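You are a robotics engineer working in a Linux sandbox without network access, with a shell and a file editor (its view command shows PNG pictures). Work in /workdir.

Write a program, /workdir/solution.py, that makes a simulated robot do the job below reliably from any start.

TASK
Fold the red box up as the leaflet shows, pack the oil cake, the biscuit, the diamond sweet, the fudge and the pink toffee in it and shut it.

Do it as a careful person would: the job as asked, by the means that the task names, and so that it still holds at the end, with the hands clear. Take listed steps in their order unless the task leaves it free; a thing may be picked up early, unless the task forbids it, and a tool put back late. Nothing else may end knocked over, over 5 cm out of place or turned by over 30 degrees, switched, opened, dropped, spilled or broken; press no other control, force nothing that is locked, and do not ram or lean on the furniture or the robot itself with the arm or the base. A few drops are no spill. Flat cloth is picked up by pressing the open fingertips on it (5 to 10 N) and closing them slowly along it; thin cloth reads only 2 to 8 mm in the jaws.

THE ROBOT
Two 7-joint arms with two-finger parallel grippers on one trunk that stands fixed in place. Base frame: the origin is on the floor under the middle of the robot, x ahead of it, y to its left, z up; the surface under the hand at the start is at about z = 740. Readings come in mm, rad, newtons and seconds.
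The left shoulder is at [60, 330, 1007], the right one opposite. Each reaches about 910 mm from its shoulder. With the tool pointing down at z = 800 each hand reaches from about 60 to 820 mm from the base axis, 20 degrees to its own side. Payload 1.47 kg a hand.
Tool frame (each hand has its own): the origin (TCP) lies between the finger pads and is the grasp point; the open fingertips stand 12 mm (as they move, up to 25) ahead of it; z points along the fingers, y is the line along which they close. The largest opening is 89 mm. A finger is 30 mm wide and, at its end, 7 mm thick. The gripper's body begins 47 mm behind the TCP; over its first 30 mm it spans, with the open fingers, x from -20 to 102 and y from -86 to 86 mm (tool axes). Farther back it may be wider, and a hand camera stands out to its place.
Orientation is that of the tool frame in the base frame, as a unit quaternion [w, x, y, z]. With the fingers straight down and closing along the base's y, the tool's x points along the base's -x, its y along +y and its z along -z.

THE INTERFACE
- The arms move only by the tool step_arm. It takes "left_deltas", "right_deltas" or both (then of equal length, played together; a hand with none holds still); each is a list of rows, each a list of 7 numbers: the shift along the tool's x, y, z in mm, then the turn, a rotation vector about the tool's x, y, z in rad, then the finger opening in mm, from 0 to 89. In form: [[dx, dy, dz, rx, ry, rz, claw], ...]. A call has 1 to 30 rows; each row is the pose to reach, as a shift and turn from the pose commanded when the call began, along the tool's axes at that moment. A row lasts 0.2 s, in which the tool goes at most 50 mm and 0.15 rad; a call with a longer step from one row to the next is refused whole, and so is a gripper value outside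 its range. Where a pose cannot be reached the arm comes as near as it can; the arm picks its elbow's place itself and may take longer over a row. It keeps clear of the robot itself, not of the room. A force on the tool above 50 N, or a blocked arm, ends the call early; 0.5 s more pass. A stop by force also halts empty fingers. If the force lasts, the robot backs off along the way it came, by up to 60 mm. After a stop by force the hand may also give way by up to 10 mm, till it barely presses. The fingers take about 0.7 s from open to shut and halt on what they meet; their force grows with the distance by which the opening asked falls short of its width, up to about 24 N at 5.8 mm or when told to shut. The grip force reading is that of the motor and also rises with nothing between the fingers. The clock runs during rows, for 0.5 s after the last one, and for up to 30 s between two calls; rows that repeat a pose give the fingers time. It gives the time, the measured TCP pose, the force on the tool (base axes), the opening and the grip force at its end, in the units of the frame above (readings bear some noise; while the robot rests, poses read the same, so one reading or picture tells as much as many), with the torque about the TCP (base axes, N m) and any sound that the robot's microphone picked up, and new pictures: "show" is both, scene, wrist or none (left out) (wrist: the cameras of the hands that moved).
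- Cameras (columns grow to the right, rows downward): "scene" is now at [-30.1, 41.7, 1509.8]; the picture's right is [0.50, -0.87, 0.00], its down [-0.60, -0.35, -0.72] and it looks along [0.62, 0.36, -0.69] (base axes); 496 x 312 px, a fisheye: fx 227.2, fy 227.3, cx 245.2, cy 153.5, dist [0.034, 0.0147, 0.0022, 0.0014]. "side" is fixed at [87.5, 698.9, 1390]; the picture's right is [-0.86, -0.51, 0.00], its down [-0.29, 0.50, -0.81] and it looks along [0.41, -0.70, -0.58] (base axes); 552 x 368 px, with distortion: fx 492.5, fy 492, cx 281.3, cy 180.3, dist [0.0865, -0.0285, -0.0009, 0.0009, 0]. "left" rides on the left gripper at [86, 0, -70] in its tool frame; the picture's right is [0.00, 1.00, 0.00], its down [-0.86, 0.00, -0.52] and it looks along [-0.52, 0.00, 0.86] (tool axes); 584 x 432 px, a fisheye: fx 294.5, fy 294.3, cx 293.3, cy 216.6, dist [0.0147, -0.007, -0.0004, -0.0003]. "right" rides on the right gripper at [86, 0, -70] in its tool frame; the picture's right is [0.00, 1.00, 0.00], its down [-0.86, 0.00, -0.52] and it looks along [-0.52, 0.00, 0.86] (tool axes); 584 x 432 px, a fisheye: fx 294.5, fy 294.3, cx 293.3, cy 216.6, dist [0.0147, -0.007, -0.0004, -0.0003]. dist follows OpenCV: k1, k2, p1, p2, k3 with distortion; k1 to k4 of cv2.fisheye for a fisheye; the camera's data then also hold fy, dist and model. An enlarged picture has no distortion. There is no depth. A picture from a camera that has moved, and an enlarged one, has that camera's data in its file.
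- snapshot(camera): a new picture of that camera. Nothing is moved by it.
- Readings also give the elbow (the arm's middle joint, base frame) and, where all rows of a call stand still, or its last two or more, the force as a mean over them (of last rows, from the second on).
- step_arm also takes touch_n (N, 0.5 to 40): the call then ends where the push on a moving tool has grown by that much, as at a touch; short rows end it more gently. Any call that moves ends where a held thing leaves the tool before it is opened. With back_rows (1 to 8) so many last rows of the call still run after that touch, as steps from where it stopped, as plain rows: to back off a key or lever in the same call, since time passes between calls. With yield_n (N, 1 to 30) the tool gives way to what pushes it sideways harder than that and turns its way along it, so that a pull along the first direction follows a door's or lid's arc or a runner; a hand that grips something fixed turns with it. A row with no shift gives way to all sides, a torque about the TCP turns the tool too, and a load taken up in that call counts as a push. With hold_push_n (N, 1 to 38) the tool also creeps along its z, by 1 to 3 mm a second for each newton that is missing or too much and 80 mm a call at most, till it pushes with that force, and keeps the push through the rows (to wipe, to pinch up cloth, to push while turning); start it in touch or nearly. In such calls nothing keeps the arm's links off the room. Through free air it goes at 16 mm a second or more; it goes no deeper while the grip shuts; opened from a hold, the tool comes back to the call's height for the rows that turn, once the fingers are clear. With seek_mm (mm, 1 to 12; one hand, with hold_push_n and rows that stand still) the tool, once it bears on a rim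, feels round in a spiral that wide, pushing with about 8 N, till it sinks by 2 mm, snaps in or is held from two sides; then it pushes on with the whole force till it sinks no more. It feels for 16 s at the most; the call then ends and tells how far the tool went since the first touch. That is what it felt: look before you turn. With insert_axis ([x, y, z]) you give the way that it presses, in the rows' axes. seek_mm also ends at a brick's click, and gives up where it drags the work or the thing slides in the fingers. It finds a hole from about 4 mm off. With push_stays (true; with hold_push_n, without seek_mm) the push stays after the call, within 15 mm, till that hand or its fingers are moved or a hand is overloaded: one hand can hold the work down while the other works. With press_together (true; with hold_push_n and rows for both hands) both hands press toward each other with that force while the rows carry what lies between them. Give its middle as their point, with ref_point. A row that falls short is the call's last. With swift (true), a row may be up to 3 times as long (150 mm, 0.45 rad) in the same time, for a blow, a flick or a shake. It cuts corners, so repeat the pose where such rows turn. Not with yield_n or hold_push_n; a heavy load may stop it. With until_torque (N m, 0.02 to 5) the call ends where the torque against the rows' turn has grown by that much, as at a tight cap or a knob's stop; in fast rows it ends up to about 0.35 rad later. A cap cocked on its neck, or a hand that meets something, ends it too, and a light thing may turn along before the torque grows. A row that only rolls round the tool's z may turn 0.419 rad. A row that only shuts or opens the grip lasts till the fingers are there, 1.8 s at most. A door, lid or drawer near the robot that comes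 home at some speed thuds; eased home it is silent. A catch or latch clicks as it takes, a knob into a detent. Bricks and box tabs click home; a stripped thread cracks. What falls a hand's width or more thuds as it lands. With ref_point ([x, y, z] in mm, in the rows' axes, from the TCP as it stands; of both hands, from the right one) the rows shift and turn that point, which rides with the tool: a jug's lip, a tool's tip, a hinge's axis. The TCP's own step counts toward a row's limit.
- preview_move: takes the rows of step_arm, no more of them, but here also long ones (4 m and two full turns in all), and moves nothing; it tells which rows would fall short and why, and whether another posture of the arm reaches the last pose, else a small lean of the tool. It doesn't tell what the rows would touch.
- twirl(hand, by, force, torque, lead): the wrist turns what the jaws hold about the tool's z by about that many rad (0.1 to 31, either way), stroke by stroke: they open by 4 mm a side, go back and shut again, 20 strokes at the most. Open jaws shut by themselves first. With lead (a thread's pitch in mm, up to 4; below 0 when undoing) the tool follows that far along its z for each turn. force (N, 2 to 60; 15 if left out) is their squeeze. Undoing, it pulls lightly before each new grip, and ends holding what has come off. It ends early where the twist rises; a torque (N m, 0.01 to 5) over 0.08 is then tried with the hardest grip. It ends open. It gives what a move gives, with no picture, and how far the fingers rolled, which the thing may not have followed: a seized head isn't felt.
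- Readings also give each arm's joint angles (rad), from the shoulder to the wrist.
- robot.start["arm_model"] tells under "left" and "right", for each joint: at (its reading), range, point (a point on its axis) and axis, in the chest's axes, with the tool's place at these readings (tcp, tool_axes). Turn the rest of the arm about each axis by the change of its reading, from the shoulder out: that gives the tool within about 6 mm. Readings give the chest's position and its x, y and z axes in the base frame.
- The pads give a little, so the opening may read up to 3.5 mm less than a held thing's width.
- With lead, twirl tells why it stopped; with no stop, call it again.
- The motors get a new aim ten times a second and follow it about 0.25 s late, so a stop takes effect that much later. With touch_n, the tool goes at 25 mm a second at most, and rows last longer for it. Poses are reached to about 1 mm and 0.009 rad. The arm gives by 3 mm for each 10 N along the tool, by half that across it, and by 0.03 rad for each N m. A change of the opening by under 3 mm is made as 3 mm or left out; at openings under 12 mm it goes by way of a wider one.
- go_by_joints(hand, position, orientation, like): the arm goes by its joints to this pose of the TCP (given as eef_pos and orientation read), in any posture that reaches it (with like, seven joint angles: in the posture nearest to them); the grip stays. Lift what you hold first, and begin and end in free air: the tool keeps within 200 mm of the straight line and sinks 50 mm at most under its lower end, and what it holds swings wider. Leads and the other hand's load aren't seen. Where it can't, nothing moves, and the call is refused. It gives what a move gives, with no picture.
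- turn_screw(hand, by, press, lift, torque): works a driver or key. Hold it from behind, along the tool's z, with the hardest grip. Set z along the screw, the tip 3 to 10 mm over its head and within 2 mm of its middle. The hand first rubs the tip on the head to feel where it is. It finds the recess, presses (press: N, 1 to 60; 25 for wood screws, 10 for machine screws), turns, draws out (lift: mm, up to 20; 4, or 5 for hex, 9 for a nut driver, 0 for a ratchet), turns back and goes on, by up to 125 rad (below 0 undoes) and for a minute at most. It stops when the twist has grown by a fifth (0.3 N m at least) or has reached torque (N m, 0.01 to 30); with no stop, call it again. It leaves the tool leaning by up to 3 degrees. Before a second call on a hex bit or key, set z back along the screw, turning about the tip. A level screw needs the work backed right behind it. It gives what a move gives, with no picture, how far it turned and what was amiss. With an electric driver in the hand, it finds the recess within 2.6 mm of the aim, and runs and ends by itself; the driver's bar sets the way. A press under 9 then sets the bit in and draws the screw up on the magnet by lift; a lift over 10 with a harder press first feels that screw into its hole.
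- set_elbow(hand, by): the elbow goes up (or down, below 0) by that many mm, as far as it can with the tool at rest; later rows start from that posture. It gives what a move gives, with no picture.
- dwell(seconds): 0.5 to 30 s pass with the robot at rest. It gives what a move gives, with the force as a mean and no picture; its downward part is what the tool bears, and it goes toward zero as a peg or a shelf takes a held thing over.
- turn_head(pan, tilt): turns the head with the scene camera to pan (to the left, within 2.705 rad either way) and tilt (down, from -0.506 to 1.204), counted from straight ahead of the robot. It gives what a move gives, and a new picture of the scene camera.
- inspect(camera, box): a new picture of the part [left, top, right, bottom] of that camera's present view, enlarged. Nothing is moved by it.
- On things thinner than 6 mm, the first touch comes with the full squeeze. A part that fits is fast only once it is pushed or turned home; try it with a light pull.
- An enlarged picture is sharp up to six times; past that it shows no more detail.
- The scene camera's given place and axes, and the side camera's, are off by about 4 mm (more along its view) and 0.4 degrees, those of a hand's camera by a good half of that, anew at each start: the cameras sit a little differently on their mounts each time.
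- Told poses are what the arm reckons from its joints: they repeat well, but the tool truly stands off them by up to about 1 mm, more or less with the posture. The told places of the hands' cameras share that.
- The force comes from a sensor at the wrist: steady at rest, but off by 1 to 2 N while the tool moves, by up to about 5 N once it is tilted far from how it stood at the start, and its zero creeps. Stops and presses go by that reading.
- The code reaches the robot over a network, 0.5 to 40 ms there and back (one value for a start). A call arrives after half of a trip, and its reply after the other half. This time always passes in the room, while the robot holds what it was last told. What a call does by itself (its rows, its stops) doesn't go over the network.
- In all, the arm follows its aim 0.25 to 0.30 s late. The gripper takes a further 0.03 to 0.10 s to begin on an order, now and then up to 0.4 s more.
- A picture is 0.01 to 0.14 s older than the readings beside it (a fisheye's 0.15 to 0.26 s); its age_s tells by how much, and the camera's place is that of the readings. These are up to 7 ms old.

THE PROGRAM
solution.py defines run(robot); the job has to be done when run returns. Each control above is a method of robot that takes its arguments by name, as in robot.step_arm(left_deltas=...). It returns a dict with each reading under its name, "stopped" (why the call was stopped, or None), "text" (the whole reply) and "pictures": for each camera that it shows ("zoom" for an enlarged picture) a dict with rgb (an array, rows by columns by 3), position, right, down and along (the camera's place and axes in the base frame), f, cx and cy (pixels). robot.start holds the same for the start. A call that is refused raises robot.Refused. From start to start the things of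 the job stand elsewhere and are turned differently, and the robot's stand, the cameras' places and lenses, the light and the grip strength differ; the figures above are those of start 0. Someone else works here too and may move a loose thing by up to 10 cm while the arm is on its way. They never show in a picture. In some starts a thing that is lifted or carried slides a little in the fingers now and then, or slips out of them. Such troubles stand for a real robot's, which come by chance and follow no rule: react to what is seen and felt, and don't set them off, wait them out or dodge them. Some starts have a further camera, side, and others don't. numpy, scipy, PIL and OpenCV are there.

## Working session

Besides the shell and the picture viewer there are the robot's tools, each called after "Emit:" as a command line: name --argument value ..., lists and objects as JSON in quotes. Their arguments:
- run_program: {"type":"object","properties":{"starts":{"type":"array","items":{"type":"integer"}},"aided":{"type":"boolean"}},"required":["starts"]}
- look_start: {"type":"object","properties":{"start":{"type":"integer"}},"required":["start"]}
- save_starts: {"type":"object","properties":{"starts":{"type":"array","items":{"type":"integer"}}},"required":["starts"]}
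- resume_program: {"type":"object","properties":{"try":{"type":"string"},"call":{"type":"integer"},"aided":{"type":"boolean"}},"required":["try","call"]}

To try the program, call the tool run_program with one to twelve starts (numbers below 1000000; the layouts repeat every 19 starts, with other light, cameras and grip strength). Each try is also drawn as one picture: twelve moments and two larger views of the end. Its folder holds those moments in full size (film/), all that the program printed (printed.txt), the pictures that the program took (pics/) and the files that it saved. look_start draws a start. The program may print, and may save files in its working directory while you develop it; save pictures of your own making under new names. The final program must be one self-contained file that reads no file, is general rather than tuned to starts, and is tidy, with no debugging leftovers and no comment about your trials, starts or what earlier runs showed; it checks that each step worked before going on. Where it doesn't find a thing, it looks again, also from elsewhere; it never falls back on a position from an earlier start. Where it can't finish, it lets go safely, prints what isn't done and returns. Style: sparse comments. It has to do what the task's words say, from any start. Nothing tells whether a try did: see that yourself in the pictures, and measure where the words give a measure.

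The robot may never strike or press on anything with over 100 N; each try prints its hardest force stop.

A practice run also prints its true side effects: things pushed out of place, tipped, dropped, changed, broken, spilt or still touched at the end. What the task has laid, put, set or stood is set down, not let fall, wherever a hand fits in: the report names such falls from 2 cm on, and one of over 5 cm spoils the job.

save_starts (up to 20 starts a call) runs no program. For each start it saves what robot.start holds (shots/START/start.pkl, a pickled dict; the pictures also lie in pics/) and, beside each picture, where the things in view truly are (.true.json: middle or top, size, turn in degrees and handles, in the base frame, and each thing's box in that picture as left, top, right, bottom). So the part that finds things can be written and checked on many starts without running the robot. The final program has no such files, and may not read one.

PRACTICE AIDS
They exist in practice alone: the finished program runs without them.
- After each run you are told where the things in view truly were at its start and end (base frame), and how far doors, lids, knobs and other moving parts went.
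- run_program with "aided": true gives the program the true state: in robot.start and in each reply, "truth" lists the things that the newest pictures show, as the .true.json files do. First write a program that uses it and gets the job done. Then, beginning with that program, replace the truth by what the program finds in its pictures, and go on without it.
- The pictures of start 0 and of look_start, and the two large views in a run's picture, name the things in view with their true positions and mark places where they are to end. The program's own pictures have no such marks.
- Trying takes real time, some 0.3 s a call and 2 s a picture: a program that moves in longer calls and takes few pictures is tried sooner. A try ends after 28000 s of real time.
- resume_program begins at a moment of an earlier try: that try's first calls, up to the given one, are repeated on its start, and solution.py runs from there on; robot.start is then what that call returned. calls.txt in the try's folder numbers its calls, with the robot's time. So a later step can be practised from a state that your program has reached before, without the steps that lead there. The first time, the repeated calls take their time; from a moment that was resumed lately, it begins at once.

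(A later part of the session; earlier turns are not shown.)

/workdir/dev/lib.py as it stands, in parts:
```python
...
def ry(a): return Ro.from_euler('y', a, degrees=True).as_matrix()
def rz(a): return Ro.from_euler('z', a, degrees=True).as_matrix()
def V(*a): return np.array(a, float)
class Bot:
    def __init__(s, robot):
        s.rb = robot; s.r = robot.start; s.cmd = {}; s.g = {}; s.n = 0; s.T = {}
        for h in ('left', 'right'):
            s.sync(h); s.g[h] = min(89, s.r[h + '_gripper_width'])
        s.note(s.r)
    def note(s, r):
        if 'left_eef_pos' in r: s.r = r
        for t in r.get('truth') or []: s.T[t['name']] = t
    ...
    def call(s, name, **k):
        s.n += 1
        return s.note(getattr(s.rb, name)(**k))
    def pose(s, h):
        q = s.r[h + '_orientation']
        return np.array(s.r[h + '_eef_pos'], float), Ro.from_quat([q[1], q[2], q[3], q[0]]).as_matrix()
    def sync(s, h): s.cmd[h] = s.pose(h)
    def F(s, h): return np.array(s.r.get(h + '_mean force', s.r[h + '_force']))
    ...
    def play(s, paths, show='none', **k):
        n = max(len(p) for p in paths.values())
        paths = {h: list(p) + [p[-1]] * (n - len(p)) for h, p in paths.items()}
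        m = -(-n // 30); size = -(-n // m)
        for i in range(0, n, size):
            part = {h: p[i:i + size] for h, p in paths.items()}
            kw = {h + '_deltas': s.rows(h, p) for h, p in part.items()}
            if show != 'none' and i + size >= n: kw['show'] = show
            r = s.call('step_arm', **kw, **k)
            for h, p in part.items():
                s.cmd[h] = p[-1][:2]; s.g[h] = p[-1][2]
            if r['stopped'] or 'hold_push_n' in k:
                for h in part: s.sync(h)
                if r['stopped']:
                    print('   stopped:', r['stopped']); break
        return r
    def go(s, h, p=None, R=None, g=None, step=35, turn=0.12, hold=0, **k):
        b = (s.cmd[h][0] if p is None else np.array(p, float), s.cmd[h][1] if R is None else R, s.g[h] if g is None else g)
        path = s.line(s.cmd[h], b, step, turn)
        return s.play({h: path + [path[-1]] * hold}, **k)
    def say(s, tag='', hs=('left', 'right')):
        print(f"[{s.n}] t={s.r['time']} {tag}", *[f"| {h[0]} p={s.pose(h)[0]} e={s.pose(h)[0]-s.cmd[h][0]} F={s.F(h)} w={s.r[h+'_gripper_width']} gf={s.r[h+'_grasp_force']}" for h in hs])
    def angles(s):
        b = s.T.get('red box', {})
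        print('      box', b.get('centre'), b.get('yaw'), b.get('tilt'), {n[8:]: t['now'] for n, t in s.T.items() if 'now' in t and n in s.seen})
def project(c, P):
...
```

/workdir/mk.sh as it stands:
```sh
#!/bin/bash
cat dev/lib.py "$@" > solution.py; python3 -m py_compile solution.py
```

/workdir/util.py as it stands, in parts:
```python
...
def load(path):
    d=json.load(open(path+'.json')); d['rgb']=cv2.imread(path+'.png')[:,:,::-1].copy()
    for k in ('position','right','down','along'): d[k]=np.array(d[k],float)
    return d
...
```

```bash
cd /workdir; R=$(ls -d runs/* | tail -1); echo $R; cat $R/printed.txt; ls $R/pics/*.png
```

```text
runs/004_start1
[1] t=2.6 above | l p=[ 438.5  282.1 1045.3] e=[-0.1  0.1 -0.1] F=[ 0.  -0.1  0.1] w=88.9 gf=0.1 | r p=[ 399.3 -329.3  850.6] e=[-0.7  0.7  0.6] F=[0.1 0.5 0. ] w=88.9 gf=0.1
[2] t=4.9 g=89 | r p=[ 399.3 -329.7  774.9] e=[-0.7  0.3 -0.1] F=[ 0.34  0.06 -0.14] w=88.9 gf=0.1
   stopped: stopped in row 14 (right hand): the force on the tool changed by as much as was asked; the commanded pose now lies on the row's line, as far along as the tool got
[3] t=8.2 touch | r p=[ 399.7 -329.4  752.2] e=[0. 0. 0.] F=[ 0.3 -0.1  0.7] w=88.9 gf=0.4
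time: 8.2
left_eef_pos: [438.5, 282.0, 1045.4]
left_orientation: [0.0, 0.0, 1.0, 0.0]
left_force: [-0.3, -0.3, 0.1]
left_wrist_torque: [0.05, -0.05, 0.0]
left_gripper_width: 88.9
left_grasp_force: 0.1
left_joint angles: [1.206, -0.56, -0.848, 2.129, -0.414, 1.419, -2.632]
left_elbow: [52.0, 461.9, 1273.9]
right_eef_pos: [399.7, -329.4, 752.2]
right_orientation: [0.0, 0.0, 1.0, 0.0]
right_force: [0.3, -0.1, 0.7]
right_wrist_torque: [-0.01, 0.02, 0.0]
right_gripper_width: 88.9
right_grasp_force: 0.4
right_joint angles: [1.871, -0.243, -1.979, 2.691, -0.578, 0.414, -2.724]
right_elbow: [133.0, -402.0, 1285.9]
right joints allow a turn about the tool's z of: [6.109, -0.698]
chest position: [0.1, 0.1, 1006.9]
chest axes: [[1.0, 0.0, 0.0], [0.0, 1.0, 0.0], [0.0, 0.0, 1.0]]
head pan, tilt: [0.504, 1.201]
stopped in row 14 (right hand): the force on the tool changed by as much as was asked; the commanded pose now lies on the row's line, as far along as the tool got
[4] t=9.4 still | r p=[ 399.6 -329.4  752.2] e=[-0.1  0.   0. ] F=[0.4  0.14 0.42] w=88.9 gf=0.5
[5] t=10.5 up 10 | r p=[ 399.4 -329.7  761.6] e=[-0.3 -0.3 -0.6] F=[-0.11  0.19  0.1 ] w=88.9 gf=0.1
[6] t=12.1 g=70 | r p=[ 400.4 -330.5  775.6] e=[ 0.4 -0.5  0.6] F=[0.3  0.27 0.08] w=69.8 gf=0.0
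   stopped: stopped in row 11 (right hand): the force on the tool changed by as much as was asked; the commanded pose now lies on the row's line, as far along as the tool got
[7] t=14.8 touch | r p=[ 400.2 -329.9  758.8] e=[0. 0. 0.] F=[ 0.3  0.4 -0.3] w=69.8 gf=0.1
[8] t=15.9 still | r p=[ 400.2 -329.8  758.8] e=[0.  0.1 0. ] F=[ 0.2   0.24 -0.12] w=69.8 gf=0.0
[9] t=17.0 up 10 | r p=[ 400.  -329.8  768.9] e=[-0.2  0.1  0.1] F=[0.32 0.11 0.1 ] w=69.8 gf=0.1
[10] t=18.6 g=50 | r p=[ 400.  -330.2  774.7] e=[ 0.  -0.2 -0.3] F=[ 0.12  0.09 -0.14] w=50.0 gf=0.0
   stopped: stopped in row 8 (right hand): the force on the tool changed by as much as was asked; the commanded pose now lies on the row's line, as far along as the tool got
[11] t=20.8 touch | r p=[ 400.5 -330.8  762.8] e=[0. 0. 0.] F=[ 0.1 -0.2  0.8] w=50.0 gf=0.1
[12] t=21.9 still | r p=[ 400.4 -330.8  762.8] e=[-0.1  0.   0. ] F=[ 0.4  -0.16  0.55] w=50.0 gf=0.1
[13] t=23.0 up 10 | r p=[ 399.8 -330.5  772.9] e=[-0.7  0.3  0.1] F=[ 0.12  0.38 -0.01] w=50.0 gf=0.1
[14] t=24.6 g=30 | r p=[ 400.5 -329.5  775.2] e=[0.5 0.5 0.2] F=[ 0.21  0.32 -0.03] w=29.9 gf=0.1
   stopped: stopped in row 8 (right hand): the force on the tool changed by as much as was asked; the commanded pose now lies on the row's line, as far along as the tool got
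[15] t=26.6 touch | r p=[ 400.6 -330.1  765.2] e=[0. 0. 0.] F=[0.3 0.  0.3] w=29.9 gf=0.1
[16] t=27.8 still | r p=[ 400.6 -330.1  765.2] e=[0. 0. 0.] F=[ 0.2  -0.16  0.36] w=29.9 gf=0.1
[17] t=28.9 up 10 | r p=[ 400.3 -330.2  774.7] e=[-0.3 -0.1 -0.5] F=[0.14 0.27 0.07] w=29.9 gf=0.1
[18] t=30.4 g=15 | r p=[ 400.4 -330.2  774.7] e=[ 0.4 -0.2 -0.3] F=[ 0.29  0.36 -0.18] w=14.8 gf=0.1
   stopped: stopped in row 7 (right hand): the force on the tool changed by as much as was asked; the commanded pose now lies on the row's line, as far along as the tool got
[19] t=32.4 touch | r p=[ 400.1 -329.6  765.1] e=[0. 0. 0.] F=[0.2 0.2 0.4] w=14.8 gf=0.1
[20] t=33.5 still | r p=[ 400.1 -329.6  765.1] e=[0. 0. 0.] F=[0.23 0.35 0.5 ] w=14.8 gf=0.0
[21] t=34.7 up 10 | r p=[ 400.  -329.4  775.4] e=[-0.1  0.2  0.3] F=[0.13 0.22 0.12] w=14.8 gf=0.0
[22] t=36.2 g=0 | r p=[ 399.9 -329.7  774.8] e=[-0.1  0.3 -0.2] F=[ 0.22  0.21 -0.07] w=0.0 gf=22.7
   stopped: stopped in row 8 (right hand): the force on the tool changed by as much as was asked; the commanded pose now lies on the row's line, as far along as the tool got
[23] t=38.4 touch | r p=[ 400.2 -329.9  764.7] e=[0. 0. 0.] F=[-0.5  0.2  1.2] w=0.0 gf=22.5
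[24] t=39.5 still | r p=[ 400.2 -329.9  764.7] e=[0. 0. 0.] F=[0.15 0.34 0.03] w=0.0 gf=22.5
[25] t=40.6 up 10 | r p=[ 400.  -330.1  773.8] e=[-0.2 -0.2 -0.9] F=[-0.13  0.08  0.08] w=0.0 gf=23.5
47.869282245635986
[27] t=45.5  | l p=[426.1 177.9 947.9] e=[ 6.1 47.9 47.9] F=[0.4 0.  0.4] w=88.9 gf=0.2 | r p=[421.3 -99.8 901. ] e=[1.3 0.2 1. ] F=[ 0.5  0.3 -0.2] w=40.0 gf=0.0
[30] t=49.1  | l p=[425.5 179.2 948.1] e=[ 5.5 49.2 48.1] F=[ 0.1 -0.4  0.3] w=88.9 gf=0.0 | r p=[ 421.1 -100.1  899.9] e=[ 1.1 -0.1 -0.1] F=[ 0.4  0.2 -0.4] w=40.0 gf=0.0
73.64346599578857
runs/004_start1/pics/000_left.png
runs/004_start1/pics/000_right.png
runs/004_start1/pics/000_scene.png
runs/004_start1/pics/000_side.png
runs/004_start1/pics/035_left.png
runs/004_start1/pics/036_zoom.png
runs/004_start1/pics/038_left.png
runs/004_start1/pics/039_zoom.png
runs/004_start1/pics/042_left.png
runs/004_start1/pics/043_zoom.png
runs/004_start1/pics/045_left.png
```

```bash
cd /workdir; cat > sheet.py <<'EOF'
import sys, glob, cv2, numpy as np, os
# sheet.py RUN cols size pattern...
run=sys.argv[1]
if run=='last': run=sorted(glob.glob('runs/*'),key=os.path.getmtime)[-1]
elif not os.path.isdir(run): run=glob.glob(f'runs/{run}*')[0]
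cols=int(sys.argv[2]); W=int(sys.argv[3])
fs=[]
for p in sys.argv[4:]: fs+=glob.glob(f'{run}/pics/{p}.png')+glob.glob(f'{run}/{p}.png')
fs=sorted(set(f for f in fs if '/000_' not in f and 'film.png' not in f))
ims=[cv2.imread(f) for f in fs]
H=int(max(W*i.shape[0]/i.shape[1] for i in ims))
out=[]
for f,i in zip(fs,ims):
    i=cv2.resize(i,(W,int(W*i.shape[0]/i.shape[1])),interpolation=cv2.INTER_AREA); o=np.zeros((H,W,3),np.uint8); o[:i.shape[0]]=i
    cv2.putText(o,os.path.basename(f)[:-4],(3,16),0,0.55,(0,255,0),2); out.append(o)
while len(out)%cols: out.append(out[0]*0)
cv2.imwrite('v/a.png',np.vstack([np.hstack(out[i:i+cols]) for i in range(0,len(out),cols)])); print(run,len(fs))
EOF
python3 sheet.py last 4 480 '*'
```

```text
runs/004_start1 7
```

View /workdir/v/a.png

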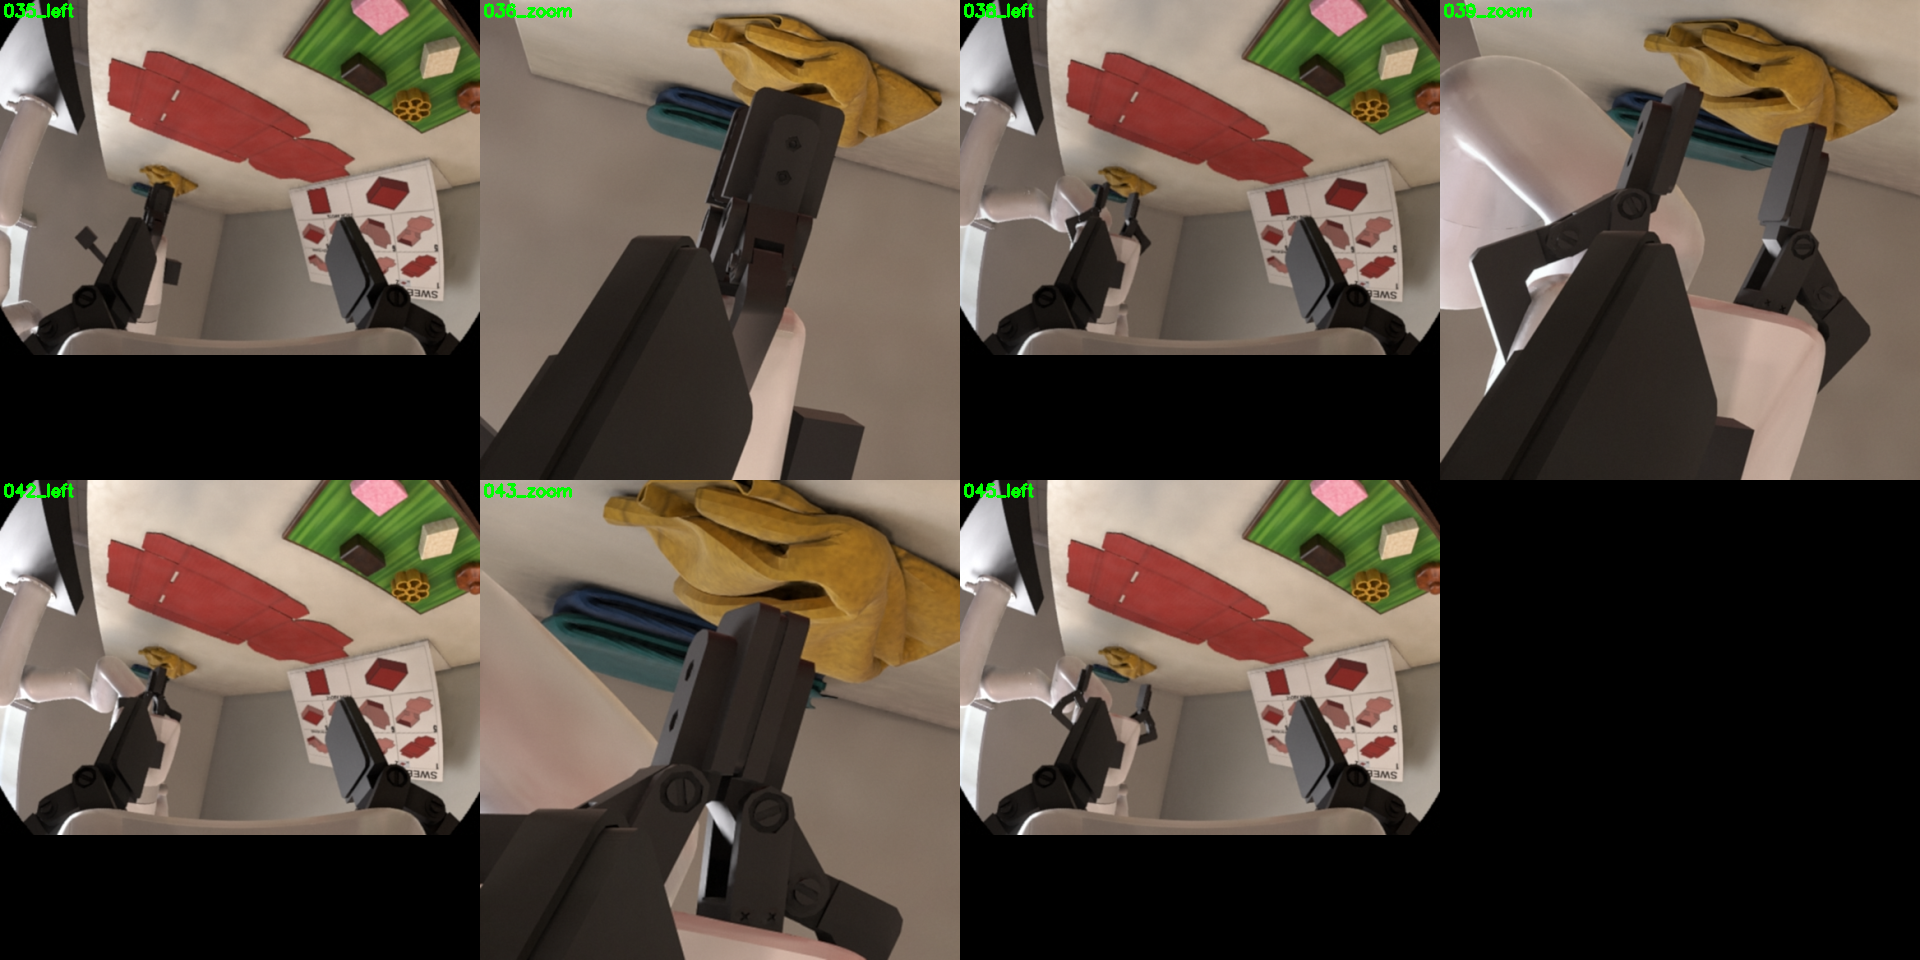

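```bash
cd /workdir; cat >> dev/lib.py <<'EOF'
def hat(w): return np.array([[0, -w[2], w[1]], [w[2], 0, -w[0]], [-w[1], w[0], 0]])
class Kin:
    def __init__(s, start, h):
        m = start['arm_model'][h]; s.h = h
        s.at = np.array(m['at']); s.lim = np.array(m['range']); s.pt = np.array(m['point']); s.ax = np.array(m['axis'])
        s.ax = s.ax / np.linalg.norm(s.ax, axis=1)[:, None]
        s.tcp = np.array(m['tcp']); s.R = np.array(m['tool_axes']).T; s.c = np.array(start['chest position'])
        s.K = [hat(a) for a in s.ax]; s.K2 = [k @ k for k in s.K]
    def fk(s, q):
        R = np.eye(3); t = s.c.copy(); P = []; A = []
        for i, d in enumerate(q - s.at):
            P.append(R @ s.pt[i] + t); A.append(R @ s.ax[i])
            R = R @ (np.eye(3) + np.sin(d) * s.K[i] + (1 - np.cos(d)) * s.K2[i]); t = P[-1] - R @ s.pt[i]
        return R @ s.tcp + t, R @ s.R, np.array(P), np.array(A)
    def ik(s, p, R, q, rest=None, n=60):
        q = np.array(q, float); rest = q.copy() if rest is None else rest
        for k in range(n):
            p1, R1, P, A = s.fk(q)
            e = np.r_[(p - p1) / 300, Ro.from_matrix(R @ R1.T).as_rotvec()]
            J = np.vstack([np.cross(A, p1 - P).T / 300, A.T])
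            Ji = J.T @ np.linalg.inv(J @ J.T + 1e-3 * np.eye(6))
            d = Ji @ e
            if k < n - 10: d += (np.eye(7) - Ji @ J) @ ((rest - q) * V(1, 0, 1, 0, .3, 0, 0)) * 0.3
            q = q + d / max(1, np.abs(d).max() / 0.4)
            q[6] = (q[6] + np.pi) % (2 * np.pi) - np.pi
            q[:6] = np.clip(q[:6], s.lim[:6, 0], s.lim[:6, 1])
        return q, np.linalg.norm(e)
    def posture(s, p, R, swing=0.0):
        sg = 1 if s.h == 'right' else -1
        w = p - 245 * R[:, 2] - s.c - s.pt[0]
        az = np.arctan2(w[1], w[0]) * sg
        q0 = V(az - swing, 0.3, swing, 1.9, 0, 1.3, 0)
        return s.ik(p, R, q0)
def quat(R):
    q = Ro.from_matrix(R).as_quat(); return [float(q[3]), float(q[0]), float(q[1]), float(q[2])]
def jump(b, h, p, R, swing=0.0):
    q, e = Kin(b.rb.start, h).posture(p, R, swing)
    r = b.call('go_by_joints', hand=h, position=[float(v) for v in p], orientation=quat(R), like=[float(v) for v in q])
    b.sync(h); print('jump', h, q, round(e, 3), '->', r[h + '_joint angles'], r['time'], r['stopped'])
    return r
def reach(g): return float(np.interp(g, [0, 15, 30, 50, 70, 89], [24.7, 25.1, 25.0, 22.8, 18.8, 12.2]))
EOF
python3 -c "
exec(open('dev/lib.py').read())
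d=pickle.load(open('shots/1/start.pkl','rb'))
for h in ('left','right'):
    k=Kin(d,h); print(h,k.fk(np.array(d[h+'_joint angles']))[0],d[h+'_eef_pos'])
    p,R,P,A=k.fk(np.zeros(7)); print(p,R,P,A,sep='\n')
    for yaw in (0,90,180,-90):
        print(yaw,k.posture(V(450,-100,770),rz(yaw)@D))
"
```

```text
left [ 438.86  282.62 1045.34] [438.6, 282.0, 1045.4]
[ -40.86  330.19 1889.21]
[[-1. -0.  0.]
 [ 0. -1.  0.]
 [ 0.  0.  1.]]
[[  60.1   330.1  1006.9 ]
 [  60.1   330.1  1006.9 ]
 [  60.1   330.14 1299.89]
 [ 112.57  330.1  1299.93]
 [  35.11  330.1  1642.41]
 [  35.11  330.1  1642.41]
 [ -40.91  330.15 1739.41]]
[[ 0.  0. -1.]
 [ 0.  1.  0.]
 [-0.  0. -1.]
 [ 0.  1.  0.]
 [-0. -0. -1.]
 [ 0.  1.  0.]
 [-0. -0. -1.]]
0 (array([ 0.83,  0.62,  0.  ,  1.76, -0.  ,  0.75, -2.31]), np.float64(1.2401951068716705e-15))
90 (array([ 0.83,  0.62,  0.  ,  1.76, -0.  ,  0.75, -0.74]), np.float64(1.0894870614293326e-15))
180 (array([ 0.83,  0.62, -0.  ,  1.76, -0.  ,  0.75,  0.83]), np.float64(9.098877904554535e-16))
-90 (array([ 0.83,  0.62, -0.  ,  1.76,  0.  ,  0.75,  2.41]), np.float64(8.736857383602299e-16))
right [ 521.89  -85.92 1024.06] [521.8, -86.7, 1024.4]
[ -40.88 -329.82 1889.12]
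[[-1. -0. -0.]
 [ 0. -1.  0.]
 [-0.  0.  1.]]
[[  60.1  -329.9  1006.9 ]
 [  60.1  -329.9  1006.9 ]
 [  60.13 -329.86 1299.9 ]
 [ 112.6  -329.83 1299.88]
 [  35.13 -329.88 1642.36]
 [  35.13 -329.88 1642.36]
 [ -40.93 -329.84 1739.32]]
[[ 0.  0.  1.]
 [ 0.  1.  0.]
 [ 0.  0.  1.]
 [-0.  1.  0.]
 [ 0. -0.  1.]
 [ 0.  1.  0.]
 [-0.  0.  1.]]
0 (array([ 0.53,  0.29, -0.  ,  2.31, -0.  ,  0.53, -2.61]), np.float64(1.1743659396528962e-15))
90 (array([ 0.53,  0.29, -0.  ,  2.31, -0.  ,  0.53,  2.1 ]), np.float64(8.284214378269882e-16))
180 (array([ 0.53,  0.3 , -0.  ,  2.31, -0.  ,  0.53,  0.53]), np.float64(1.5729562690216094e-15))
-90 (array([ 0.53,  0.3 , -0.  ,  2.31, -0.  ,  0.53, -1.04]), np.float64(9.535513564057172e-16))
```

```bash
cd /workdir; cat > dev/e2.py <<'EOF'
def run(robot):
    b = Bot(robot)
    c = V(466.4, -104, 740); Rb = rz(-91.0)
    B = lambda *p: c + Rb @ V(*p)
    # tool frames in the box frame: closing along box x, camera toward +y
    T0 = np.array([[0, 1, 0], [1, 0, 0], [0, 0, -1.]])
    RL = Rb @ ry(-20) @ rz(90) @ T0
    RR = Rb @ ry(6) @ T0
    jump(b, 'right', B(150, 0, 120), RR)
    jump(b, 'left', B(-90, 0, 120), RL)
    b.call('snapshot', camera='side'); b.angles()
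    tipL = lambda *p: B(*p) - RL[:, 2] * reach(70)
    b.go('left', tipL(-40, 0, 20), RL, g=70)
    b.go('left', tipL(-40, 0, 0), step=3, touch_n=3); b.say('left touch')
    b.go('left', b.cmd['left'][0] - V(0, 0, 3), hold=2); b.say('left press')
    g = 60
    tipR = lambda *p: B(*p) - RR @ V(0, g / 2, reach(g))
    b.go('right', tipR(136, 0, 15), RR, g=g)
    b.go('right', tipR(136, 0, -5), step=3, touch_n=2); b.say('right touch')
    z0 = b.cmd['right'][0][2] - tipR(136, 0, 0)[2]; print('z0', z0)
    b.go('right', tipR(136, 0, z0 + 0.3), hold=1)
    for x in (132, 131, 130, 129):
        b.go('right', tipR(x, 0, z0 + 0.3), hold=2); b.say(f'x={x}'); b.angles()
        if abs(b.F('right')[1]) > 4: break
    r = x - 81.5
    for a in (5, 10, 20, 30, 45, 60):
        b.go('right', tipR(81.5 + r * np.cos(np.radians(a)), 0, z0 + 0.3 + r * np.sin(np.radians(a))), step=3, hold=2); b.say(f'a={a}'); b.angles()
    b.call('snapshot', camera='right'); b.angles()
    b.go('right', tipR(100, 0, 30), hold=2); b.say('down'); b.angles()
    for x in (90, 82):
        b.go('right', tipR(x, 0, 30), step=5, hold=2); b.say(f'x={x}'); b.angles()
    b.go('right', tipR(130, 0, 30), step=10, hold=2); b.say(f'back'); b.angles()
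    b.call('dwell', seconds=3); b.angles()
    b.call('snapshot', camera='right'); b.angles()
    b.call('snapshot', camera='side'); b.angles()
EOF
./mk.sh dev/e2.py; cat > last.sh <<'EOF'
#!/bin/bash
R=$(ls -dt runs/* | head -1); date; echo $R; cat $R/printed.txt
EOF
chmod +x last.sh
```

```text
(no output)
```

Emit:
run_program --starts '[1]' --aided true

```text
start 1: the program ran to its end; ended at 41 s after 27 calls; force stops 0; side effects: sweet box is still touched; picture: runs/005_start1/film.png
truly, at the start (base frame, mm): red box middle [466.0, -104.0, 741.0], turned -91.0 degrees; oil cake middle [642.0, 264.0, 762.0], turned 102.0 degrees; red box inside top [468.0, -104.0, 743.0], turned -91.0 degrees; biscuit middle [617.0, 185.0, 756.0], turned 102.0 degrees; diamond sweet middle [562.0, 247.0, 756.0], turned 110.0 degrees; fudge middle [536.0, 168.0, 758.0], turned -174.0 degrees; pink toffee middle [482.0, 230.0, 757.0], turned 95.0 degrees; red box back wall middle [573.0, -106.0, 741.0], turned to -0.0 degrees (shut 90.0, open 0.0); red box left back ear middle [574.0, 1.0, 741.0], turned to 0.0 degrees (shut 90.0, open 0.0); red box left side middle [468.0, 3.0, 741.0], turned to -0.0 degrees (shut 90.0, open 0.0); cotton wick middle [445.0, 352.0, 757.0], turned 90.0 degrees; cotton wick middle [395.0, 352.0, 757.0], turned 90.0 degrees; cotton wick middle [495.0, 352.0, 757.0], turned 90.0 degrees; red box right back ear middle [570.0, -212.0, 741.0], turned to 0.0 degrees (shut 90.0, open 0.0); red box right side middle [464.0, -210.0, 741.0], turned to -0.0 degrees (shut 90.0, open 0.0); red box lid middle [674.0, -108.0, 741.0], turned to 0.0 degrees (shut 90.0, open 0.0)
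truly, at the end (base frame, mm): red box middle [466.0, -103.0, 741.0], turned -91.0 degrees; oil cake middle [642.0, 264.0, 762.0], turned 102.0 degrees; red box inside top [468.0, -103.0, 743.0], turned -91.0 degrees; biscuit middle [617.0, 185.0, 756.0], turned 102.0 degrees; diamond sweet middle [562.0, 247.0, 756.0], turned 110.0 degrees; fudge middle [536.0, 168.0, 758.0], turned -174.0 degrees; pink toffee middle [482.0, 230.0, 757.0], turned 95.0 degrees; red box right side middle [464.0, -209.0, 742.0], turned to 0.0 degrees (shut 90.0, open 0.0); red box left side middle [469.0, 4.0, 742.0], turned to 0.0 degrees (shut 90.0, open 0.0); red box back wall middle [573.0, -105.0, 741.0], turned to 0.0 degrees (shut 90.0, open 0.0); red box right back ear middle [570.0, -211.0, 742.0], turned to 0.0 degrees (shut 90.0, open 0.0); red box front wall middle [360.0, -100.0, 741.0], turned to -0.0 degrees (shut 90.0, open 0.0); red box right front ear middle [357.0, -207.0, 742.0], turned to 0.0 degrees (shut 90.0, open 0.0); red box left back ear middle [575.0, 2.0, 742.0], turned to 0.0 degrees (shut 90.0, open 0.0); red box left front ear middle [361.0, 6.0, 742.0], turned to -0.0 degrees (shut 90.0, open 0.0); red box wall top middle [331.0, -100.0, 742.0], turned to -0.0 degrees (shut 90.0, open 0.0)
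truly, parts that move: red box back wall turns from 90 (shut) to 0 (open) degrees: -0 at the start, -0 to -0 on the way, 0 at the end; red box left back ear turns from 90 (shut) to 0 (open) degrees: 0 at the start, 0 to 0 on the way, 0 at the end; red box left side turns from 90 (shut) to 0 (open) degrees: -0 at the start, -0 to -0 on the way, 0 at the end; red box right back ear turns from 90 (shut) to 0 (open) degrees: 0 at the start, 0 to 0 on the way, 0 at the end; red box right side turns from 90 (shut) to 0 (open) degrees: -0 at the start, -0 to -0 on the way, 0 at the end; red box lid turns from 90 (shut) to 0 (open) degrees: 0 at the start, 0 to 0 on the way, 0 at the end; red box right front ear turns from 90 (shut) to 0 (open) degrees: -0 at the start, -0 to -0 on the way, 0 at the end; red box front wall turns from 90 (shut) to 0 (open) degrees: -0 at the start, -0 to -0 on the way, -0 at the end
 'left back ear': 0.0, 'left side': 0.0, 'right back ear': 0.0, 'right side': 0.0, 'right front ear': 0.0, 'front wall': 0.0, 'wall top': -0.0, 'left front ear': -0.0}
[21] t=33.0 down | l p=[467.7 -57.1 765.7] e=[-0.1 -0.3  2.9] F=[-0.26  0.17  1.13] w=69.8 gf=0.4 | r p=[ 464.2 -177.   794.2] e=[-0.94 -0.67  0.38] F=[ 0.15  0.35 -0.26] w=60.1 gf=0.1
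      box [466.0, -103.0, 741.0] -91.0 0 {'back wall': 0.0, 'left back ear': 0.0, 'left side': 0.0, 'right back ear': 0.0, 'right side': 0.0, 'right front ear': 0.0, 'front wall': 0.0, 'wall top': -0.0, 'left front ear': -0.0}
[22] t=34.6 x=90 | l p=[467.8 -57.1 765.7] e=[ 0.  -0.3  2.9] F=[-0.23 -0.08  1.03] w=69.8 gf=0.2 | r p=[ 464.5 -166.7  793.9] e=[-0.81 -0.37  0.08] F=[ 0.2   0.15 -0.2 ] w=60.1 gf=0.2
      box [466.0, -103.0, 741.0] -91.0 0 {'back wall': 0.0, 'left back ear': 0.0, 'left side': 0.0, 'right back ear': 0.0, 'right side': 0.0, 'right front ear': 0.0, 'front wall': 0.0, 'wall top': -0.0, 'left front ear': -0.0}
[23] t=35.9 x=82 | l p=[467.8 -57.1 765.7] e=[ 0.  -0.3  2.9] F=[-0.09 -0.06  1.08] w=69.8 gf=0.7 | r p=[ 464.7 -158.9  793.9] e=[-0.75 -0.57  0.08] F=[ 0.2   0.28 -0.11] w=60.1 gf=0.0
      box [466.0, -103.0, 741.0] -91.0 0 {'back wall': 0.0, 'left back ear': 0.0, 'left side': 0.0, 'right back ear': 0.0, 'right side': 0.0, 'right front ear': 0.0, 'front wall': 0.0, 'wall top': -0.0, 'left front ear': -0.0}
[24] t=37.9 back | l p=[467.8 -57.1 765.7] e=[ 0.  -0.3  2.9] F=[-0.1   0.17  1.11] w=69.8 gf=0.1 | r p=[ 463.6 -206.7  793.8] e=[-1.01 -0.38 -0.02] F=[ 0.27  0.28 -0.18] w=60.1 gf=0.1
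      box [466.0, -103.0, 741.0] -91.0 0 {'back wall': 0.0, 'left back ear': 0.0, 'left side': 0.0, 'right back ear': 0.0, 'right side': 0.0, 'right front ear': 0.0, 'front wall': 0.0, 'wall top': -0.0, 'left front ear': -0.0}
      box [466.0, -103.0, 741.0] -91.0 0 {'back wall': 0.0, 'left back ear': 0.0, 'left side': 0.0, 'right back ear': 0.0, 'right side': 0.0, 'right front ear': 0.0, 'front wall': -0.0, 'wall top': -0.0, 'left front ear': -0.0}
      box [466.0, -103.0, 741.0] -91.0 0 {'back wall': 0.0, 'left back ear': 0.0, 'left side': 0.0, 'right back ear': 0.0, 'right side': 0.0, 'right front ear': 0.0, 'front wall': -0.0, 'wall top': -0.0, 'left front ear': -0.0}
      box [466.0, -103.0, 741.0] -91.0 0 {'back wall': 0.0, 'left back ear': 0.0, 'left side': 0.0, 'right back ear': 0.0, 'right side': 0.0, 'right front ear': 0.0, 'front wall': -0.0, 'wall top': -0.0, 'left front ear': -0.0}
```

```bash
cd /workdir; ./last.sh | cut -c1-330; python3 sheet.py last 2 600 '*'
```

```text
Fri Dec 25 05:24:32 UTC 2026
runs/005_start1
jump right [ 0.14 -0.04  0.01  2.43  0.15  0.74  0.05] 0.0 -> [-0.04, -0.045, 0.187, 2.435, 0.161, 0.74, 0.045] 3.8 None
jump left [0.57 0.24 0.06 2.14 0.48 0.62 1.8 ] 0.0 -> [0.565, 0.241, 0.063, 2.136, 0.482, 0.616, 1.801] 9.4 None
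      box [466.0, -104.0, 741.0] -91.0 0 {'back wall': -0.0, 'left back ear': 0.0, 'left side': -0.0, 'right back ear': 0.0, 'right side': -0.0, 'right front ear': -0.0, 'front wall': -0.0, 'wall top': -0.0, 'left front ear': -0.0}
   stopped: stopped in row 6 (left hand): the force on the tool changed by as much as was asked; the commanded pose now lies on the row's line, as far along as the tool got
[5] t=12.5 left touch | l p=[467.8 -56.8 765.8] e=[0. 0. 0.] F=[0.2 0.  0.7] w=69.8 gf=0.5 | r p=[ 463.3 -254.   859.9] e=[0.1 0.3 0. ] F=[ 0.2  0.1 -0.2] w=88.9 gf=0.1
[6] t=13.6 left press | l p=[467.8 -57.  765.5] e=[ 0.  -0.2  2.7] F=[-0.31  1.64  5.02] w=70.6 gf=1.0 | r p=[ 463.2 -254.   859.9] e=[0.  0.3 0. ] F=[ 0.19  0.11 -0.19] w=88.9 gf=0.1
   stopped: stopped in row 7 (right hand): the force on the tool changed by as much as was asked; the commanded pose now lies on the row's line, as far along as the tool got
[8] t=16.6 right touch | l p=[467.7 -57.  765.7] e=[-0.1 -0.2  2.9] F=[-0.1  0.2  0.9] w=69.8 gf=0.5 | r p=[ 465.1 -211.9  764.9] e=[0. 0. 0.] F=[0.1 0.3 0.7] w=60.1 gf=0.2
z0 1.078090678310332
[10] t=18.7 x=132 | l p=[467.7 -57.1 765.7] e=[-0.1 -0.3  2.9] F=[-0.32  0.22  0.96] w=69.8 gf=0.2 | r p=[ 464.3 -208.4  764.9] e=[-0.28 -0.08 -0.3 ] F=[0.38 0.14 0.02] w=60.1 gf=0.0
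      box [466.0, -104.0, 741.0] -91.0 0 {'back wall': 0.0, 'left back ear': 0.0, 'left side': 0.0, 'right back ear': 0.0, 'right side': 0.0, 'right front ear': -0.0, 'front wall': 0.0, 'wall top': -0.0, 'left front ear': 0.0}
[11] t=19.9 x=131 | l p=[467.7 -57.1 765.7] e=[-0.1 -0.3  2.9] F=[-0.29  0.13  0.98] w=69.8 gf=0.6 | r p=[ 463.9 -207.6  764.9] e=[-0.7  -0.28 -0.3 ] F=[ 0.29  0.13 -0.1 ] w=60.1 gf=0.1
      box [466.0, -104.0, 741.0] -91.0 0 {'back wall': 0.0, 'left back ear': 0.0, 'left side': 0.0, 'right back ear': 0.0, 'right side': 0.0, 'right front ear': -0.0, 'front wall': 0.0, 'wall top': -0.0, 'left front ear': 0.0}
[12] t=21.0 x=130 | l p=[467.9 -57.  765.7] e=[ 0.1 -0.2  2.9] F=[0.01 0.26 0.94] w=69.8 gf=0.1 | r p=[ 464.2 -206.5  765. ] e=[-0.41 -0.18 -0.2 ] F=[ 0.24 -0.54 -0.14] w=60.1 gf=0.3
      box [466.0, -103.0, 741.0] -91.0 0 {'back wall': -0.0, 'left back ear': 0.0, 'left side': 0.0, 'right back ear': 0.0, 'right side': -0.0, 'right front ear': 0.0, 'front wall': 0.0, 'wall top': -0.0, 'left front ear': 0.0}
[13] t=22.2 x=129 | l p=[467.7 -57.1 765.7] e=[-0.1 -0.3  2.9] F=[-0.03  0.34  0.95] w=69.8 gf=0.3 | r p=[ 463.8 -205.6  765.1] e=[-0.83 -0.28 -0.1 ] F=[ 0.43 -0.52  0.01] w=60.1 gf=0.5
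      box [466.0, -103.0, 741.0] -91.0 0 {'back wall': 0.0, 'left back ear': 0.0, 'left side': 0.0, 'right back ear': 0.0, 'right side': 0.0, 'right front ear': 0.0, 'front wall': 0.0, 'wall top': -0.0, 'left front ear': 0.0}
[14] t=23.5 a=5 | l p=[467.8 -57.1 765.7] e=[ 0.  -0.3  2.9] F=[-0.15  0.15  0.92] w=69.8 gf=0.2 | r p=[ 464.1 -205.1  769.3] e=[-0.53  0.04 -0.04] F=[ 0.27  0.1  -0.11] w=60.1 gf=0.0
      box [466.0, -102.0, 741.0] -91.0 0 {'back wall': 0.0, 'left back ear': 0.0, 'left side': 0.0, 'right back ear': 0.0, 'right side': 0.0, 'right front ear': 0.0, 'front wall': 0.0, 'wall top': -0.0, 'left front ear': 0.0}
[15] t=24.9 a=10 | l p=[467.8 -57.1 765.7] e=[ 0.  -0.3  2.9] F=[-0.25  0.1   0.97] w=69.8 gf=0.6 | r p=[ 464.4 -205.   773.2] e=[-0.24 -0.4  -0.25] F=[ 0.31  0.3  -0.01] w=60.1 gf=0.1
      box [466.0, -102.0, 741.0] -91.0 0 {'back wall': 0.0, 'left back ear': 0.0, 'left side': 0.0, 'right back ear': 0.0, 'right side': 0.0, 'right front ear': 0.0, 'front wall': 0.0, 'wall top': -0.0, 'left front ear': 0.0}
[16] t=26.4 a=20 | l p=[467.8 -57.1 765.7] e=[ 0.  -0.3  2.9] F=[-0.21  0.14  0.96] w=69.8 gf=0.7 | r p=[ 463.6 -202.8  781. ] e=[-1.08 -0.34 -0.45] F=[ 0.26  0.27 -0.18] w=60.1 gf=0.0
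      box [466.0, -103.0, 741.0] -91.0 0 {'back wall': 0.0, 'left back ear': 0.0, 'left side': 0.0, 'right back ear': 0.0, 'right side': 0.0, 'right front ear': 0.0, 'front wall': 0.0, 'wall top': -0.0, 'left front ear': 0.0}
[17] t=27.9 a=30 | l p=[467.8 -57.1 765.7] e=[ 0.  -0.3  2.9] F=[-0.14  0.1   0.95] w=69.8 gf=0.6 | r p=[ 464.4 -199.2  788.3] e=[-0.34 -0.24 -0.65] F=[ 0.29  0.19 -0.14] w=60.1 gf=0.1
      box [466.0, -103.0, 741.0] -91.0 0 {'back wall': 0.0, 'left back ear': 0.0, 'left side': 0.0, 'right back ear': 0.0, 'right side': 0.0, 'right front ear': 0.0, 'front wall': 0.0, 'wall top': -0.0, 'left front ear': 0.0}
[18] t=29.9 a=45 | l p=[467.8 -57.  765.7] e=[ 0.  -0.2  2.9] F=[-0.2   0.19  1.03] w=69.8 gf=0.0 | r p=[ 464.1 -192.   798.5] e=[-0.77 -0.59 -0.29] F=[ 0.19  0.08 -0.16] w=60.1 gf=0.2
      box [466.0, -103.0, 741.0] -91.0 0 {'back wall': 0.0, 'left back ear': 0.0, 'left side': 0.0, 'right back ear': 0.0, 'right side': 0.0, 'right front ear': 0.0, 'front wall': 0.0, 'wall top': -0.0, 'left front ear': 0.0}
[19] t=31.8 a=60 | l p=[467.8 -57.1 765.7] e=[ 0.  -0.3  2.9] F=[-0.13  0.23  1.05] w=69.8 gf=0.4 | r p=[ 464.1 -181.7  806.2] e=[-0.95 -0.12 -0.14] F=[ 0.25  0.22 -0.13] w=60.1 gf=0.1
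      box [466.0, -103.0, 741.0] -91.0 0 {'back wall': 0.0, 'left back ear': 0.0, 'left side': 0.0, 'right back ear': 0.0, 'right side': 0.0, 'right front ear': 0.0, 'front wall': 0.0, 'wall top': -0.0, 'left front ear': -0.0}
      box [466.0, -103.0, 741.0] -91.0 0 {'back wall': 0.0, 'left back ear': 0.0, 'left side': 0.0, 'right back ear': 0.0, 'right side': 0.0, 'right front ear': 0.0, 'front wall': 0.0, 'wall top': -0.0, 'left front ear': -0.0}
[21] t=33.0 down | l p=[467.7 -57.1 765.7] e=[-0.1 -0.3  2.9] F=[-0.26  0.17  1.13] w=69.8 gf=0.4 | r p=[ 464.2 -177.   794.2] e=[-0.94 -0.67  0.38] F=[ 0.15  0.35 -0.26] w=60.1 gf=0.1
      box [466.0, -103.0, 741.0] -91.0 0 {'back wall': 0.0, 'left back ear': 0.0, 'left side': 0.0, 'right back ear': 0.0, 'right side': 0.0, 'right front ear': 0.0, 'front wall': 0.0, 'wall top': -0.0, 'left front ear': -0.0}
[22] t=34.6 x=90 | l p=[467.8 -57.1 765.7] e=[ 0.  -0.3  2.9] F=[-0.23 -0.08  1.03] w=69.8 gf=0.2 | r p=[ 464.5 -166.7  793.9] e=[-0.81 -0.37  0.08] F=[ 0.2   0.15 -0.2 ] w=60.1 gf=0.2
      box [466.0, -103.0, 741.0] -91.0 0 {'back wall': 0.0, 'left back ear': 0.0, 'left side': 0.0, 'right back ear': 0.0, 'right side': 0.0, 'right front ear': 0.0, 'front wall': 0.0, 'wall top': -0.0, 'left front ear': -0.0}
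[23] t=35.9 x=82 | l p=[467.8 -57.1 765.7] e=[ 0.  -0.3  2.9] F=[-0.09 -0.06  1.08] w=69.8 gf=0.7 | r p=[ 464.7 -158.9  793.9] e=[-0.75 -0.57  0.08] F=[ 0.2   0.28 -0.11] w=60.1 gf=0.0
      box [466.0, -103.0, 741.0] -91.0 0 {'back wall': 0.0, 'left back ear': 0.0, 'left side': 0.0, 'right back ear': 0.0, 'right side': 0.0, 'right front ear': 0.0, 'front wall': 0.0, 'wall top': -0.0, 'left front ear': -0.0}
[24] t=37.9 back | l p=[467.8 -57.1 765.7] e=[ 0.  -0.3  2.9] F=[-0.1   0.17  1.11] w=69.8 gf=0.1 | r p=[ 463.6 -206.7  793.8] e=[-1.01 -0.38 -0.02] F=[ 0.27  0.28 -0.18] w=60.1 gf=0.1
      box [466.0, -103.0, 741.0] -91.0 0 {'back wall': 0.0, 'left back ear': 0.0, 'left side': 0.0, 'right back ear': 0.0, 'right side': 0.0, 'right front ear': 0.0, 'front wall': 0.0, 'wall top': -0.0, 'left front ear': -0.0}
      box [466.0, -103.0, 741.0] -91.0 0 {'back wall': 0.0, 'left back ear': 0.0, 'left side': 0.0, 'right back ear': 0.0, 'right side': 0.0, 'right front ear': 0.0, 'front wall': -0.0, 'wall top': -0.0, 'left front ear': -0.0}
      box [466.0, -103.0, 741.0] -91.0 0 {'back wall': 0.0, 'left back ear': 0.0, 'left side': 0.0, 'right back ear': 0.0, 'right side': 0.0, 'right front ear': 0.0, 'front wall': -0.0, 'wall top': -0.0, 'left front ear': -0.0}
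      box [466.0, -103.0, 741.0] -91.0 0 {'back wall': 0.0, 'left back ear': 0.0, 'left side': 0.0, 'right back ear': 0.0, 'right side': 0.0, 'right front ear': 0.0, 'front wall': -0.0, 'wall top': -0.0, 'left front ear': -0.0}
runs/005_start1 4
```

View /workdir/v/a.png

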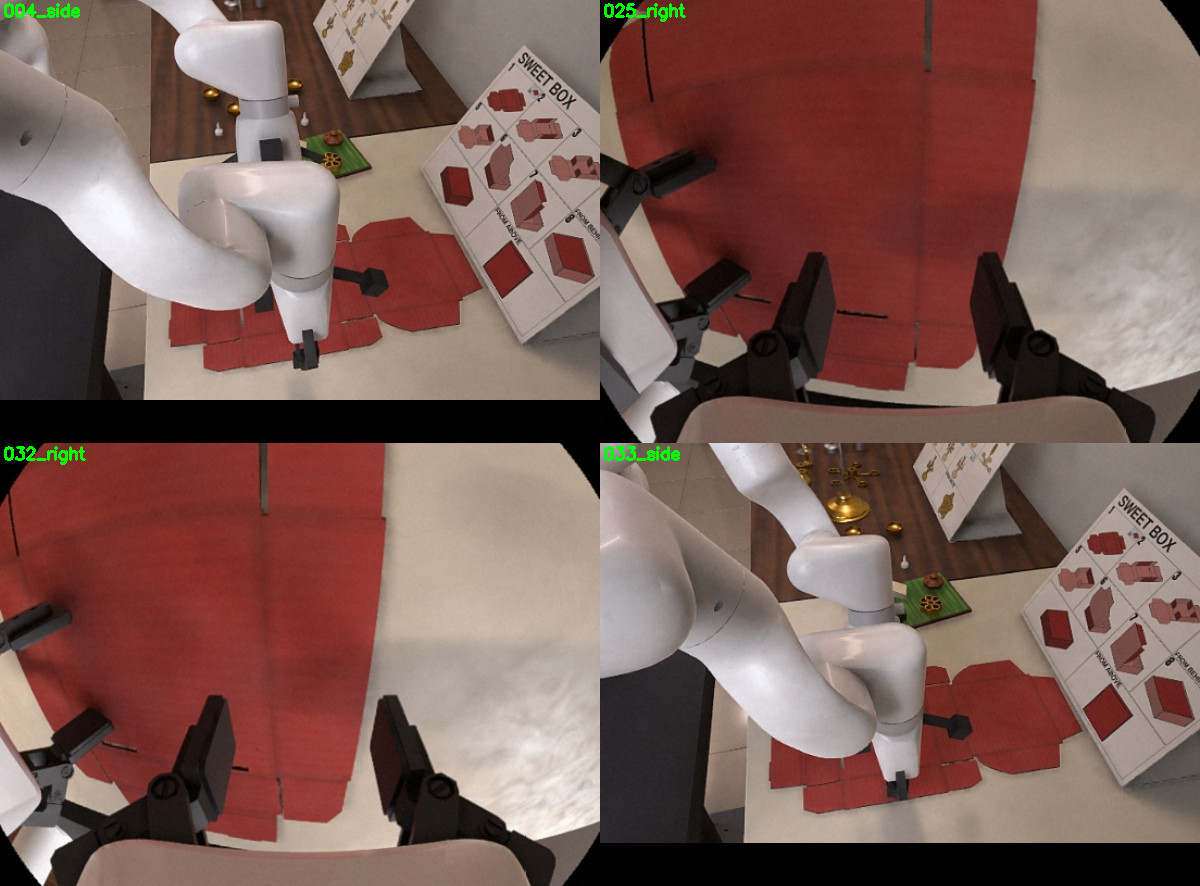

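```bash
cd /workdir; python3 - <<'EOF'
s=open('dev/lib.py').read()
s=s.replace("class Bot:","""_log = open('log.txt', 'w')
def print(*a):
    _log.write(' '.join(str(x) for x in a) + '\\n'); _log.flush()
def short(n): return ''.join(w[0] for w in n.split()[2:]).upper()
class Bot:""",1)
s=s.replace("print('   stopped:', r['stopped'])","print('   ', r['stopped'][:70])")
s=s.replace("""{n[8:]: t['now'] for n, t in s.T.items() if 'now' in t and n in s.seen})""","""' '.join(f"{short(n)}={s.T[n]['now']:.0f}" for n in sorted(s.seen) if 'now' in s.T[n]))""")
s=s.replace("""*[f"| {h[0]} p={s.pose(h)[0]} e={s.pose(h)[0]-s.cmd[h][0]} F={s.F(h)} w={s.r[h+'_gripper_width']} gf={s.r[h+'_grasp_force']}" for h in hs])""",
"""*[f"| {h[0]} e={(s.pose(h)[0]-s.cmd[h][0]).round(1)} F={s.F(h).round(1)} w={s.r[h+'_gripper_width']}" for h in hs], *[l for l in s.r['text'].split('\\n') if 'sound' in l or 'click' in l or 'hear' in l])""")
open('dev/lib.py','w').write(s)
s=open('dev/e2.py').read()
s=s.replace("b.go('left', b.cmd['left'][0] - V(0, 0, 3), hold=2); b.say('left press')","r=b.go('left', hold=5, hold_push_n=12, push_stays=True); b.say('left press'); print(r['text'][-400:])")
s=s.replace("(132, 131, 130, 129)","(131, 130, 129, 128,127)")
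open('dev/e2.py','w').write(s)
EOF
sed -i 's/cat $R\/printed.txt/cat $R\/printed.txt $(find $R -name log.txt)/' last.sh; ./mk.sh dev/e2.py
```

```text
(no output)
```

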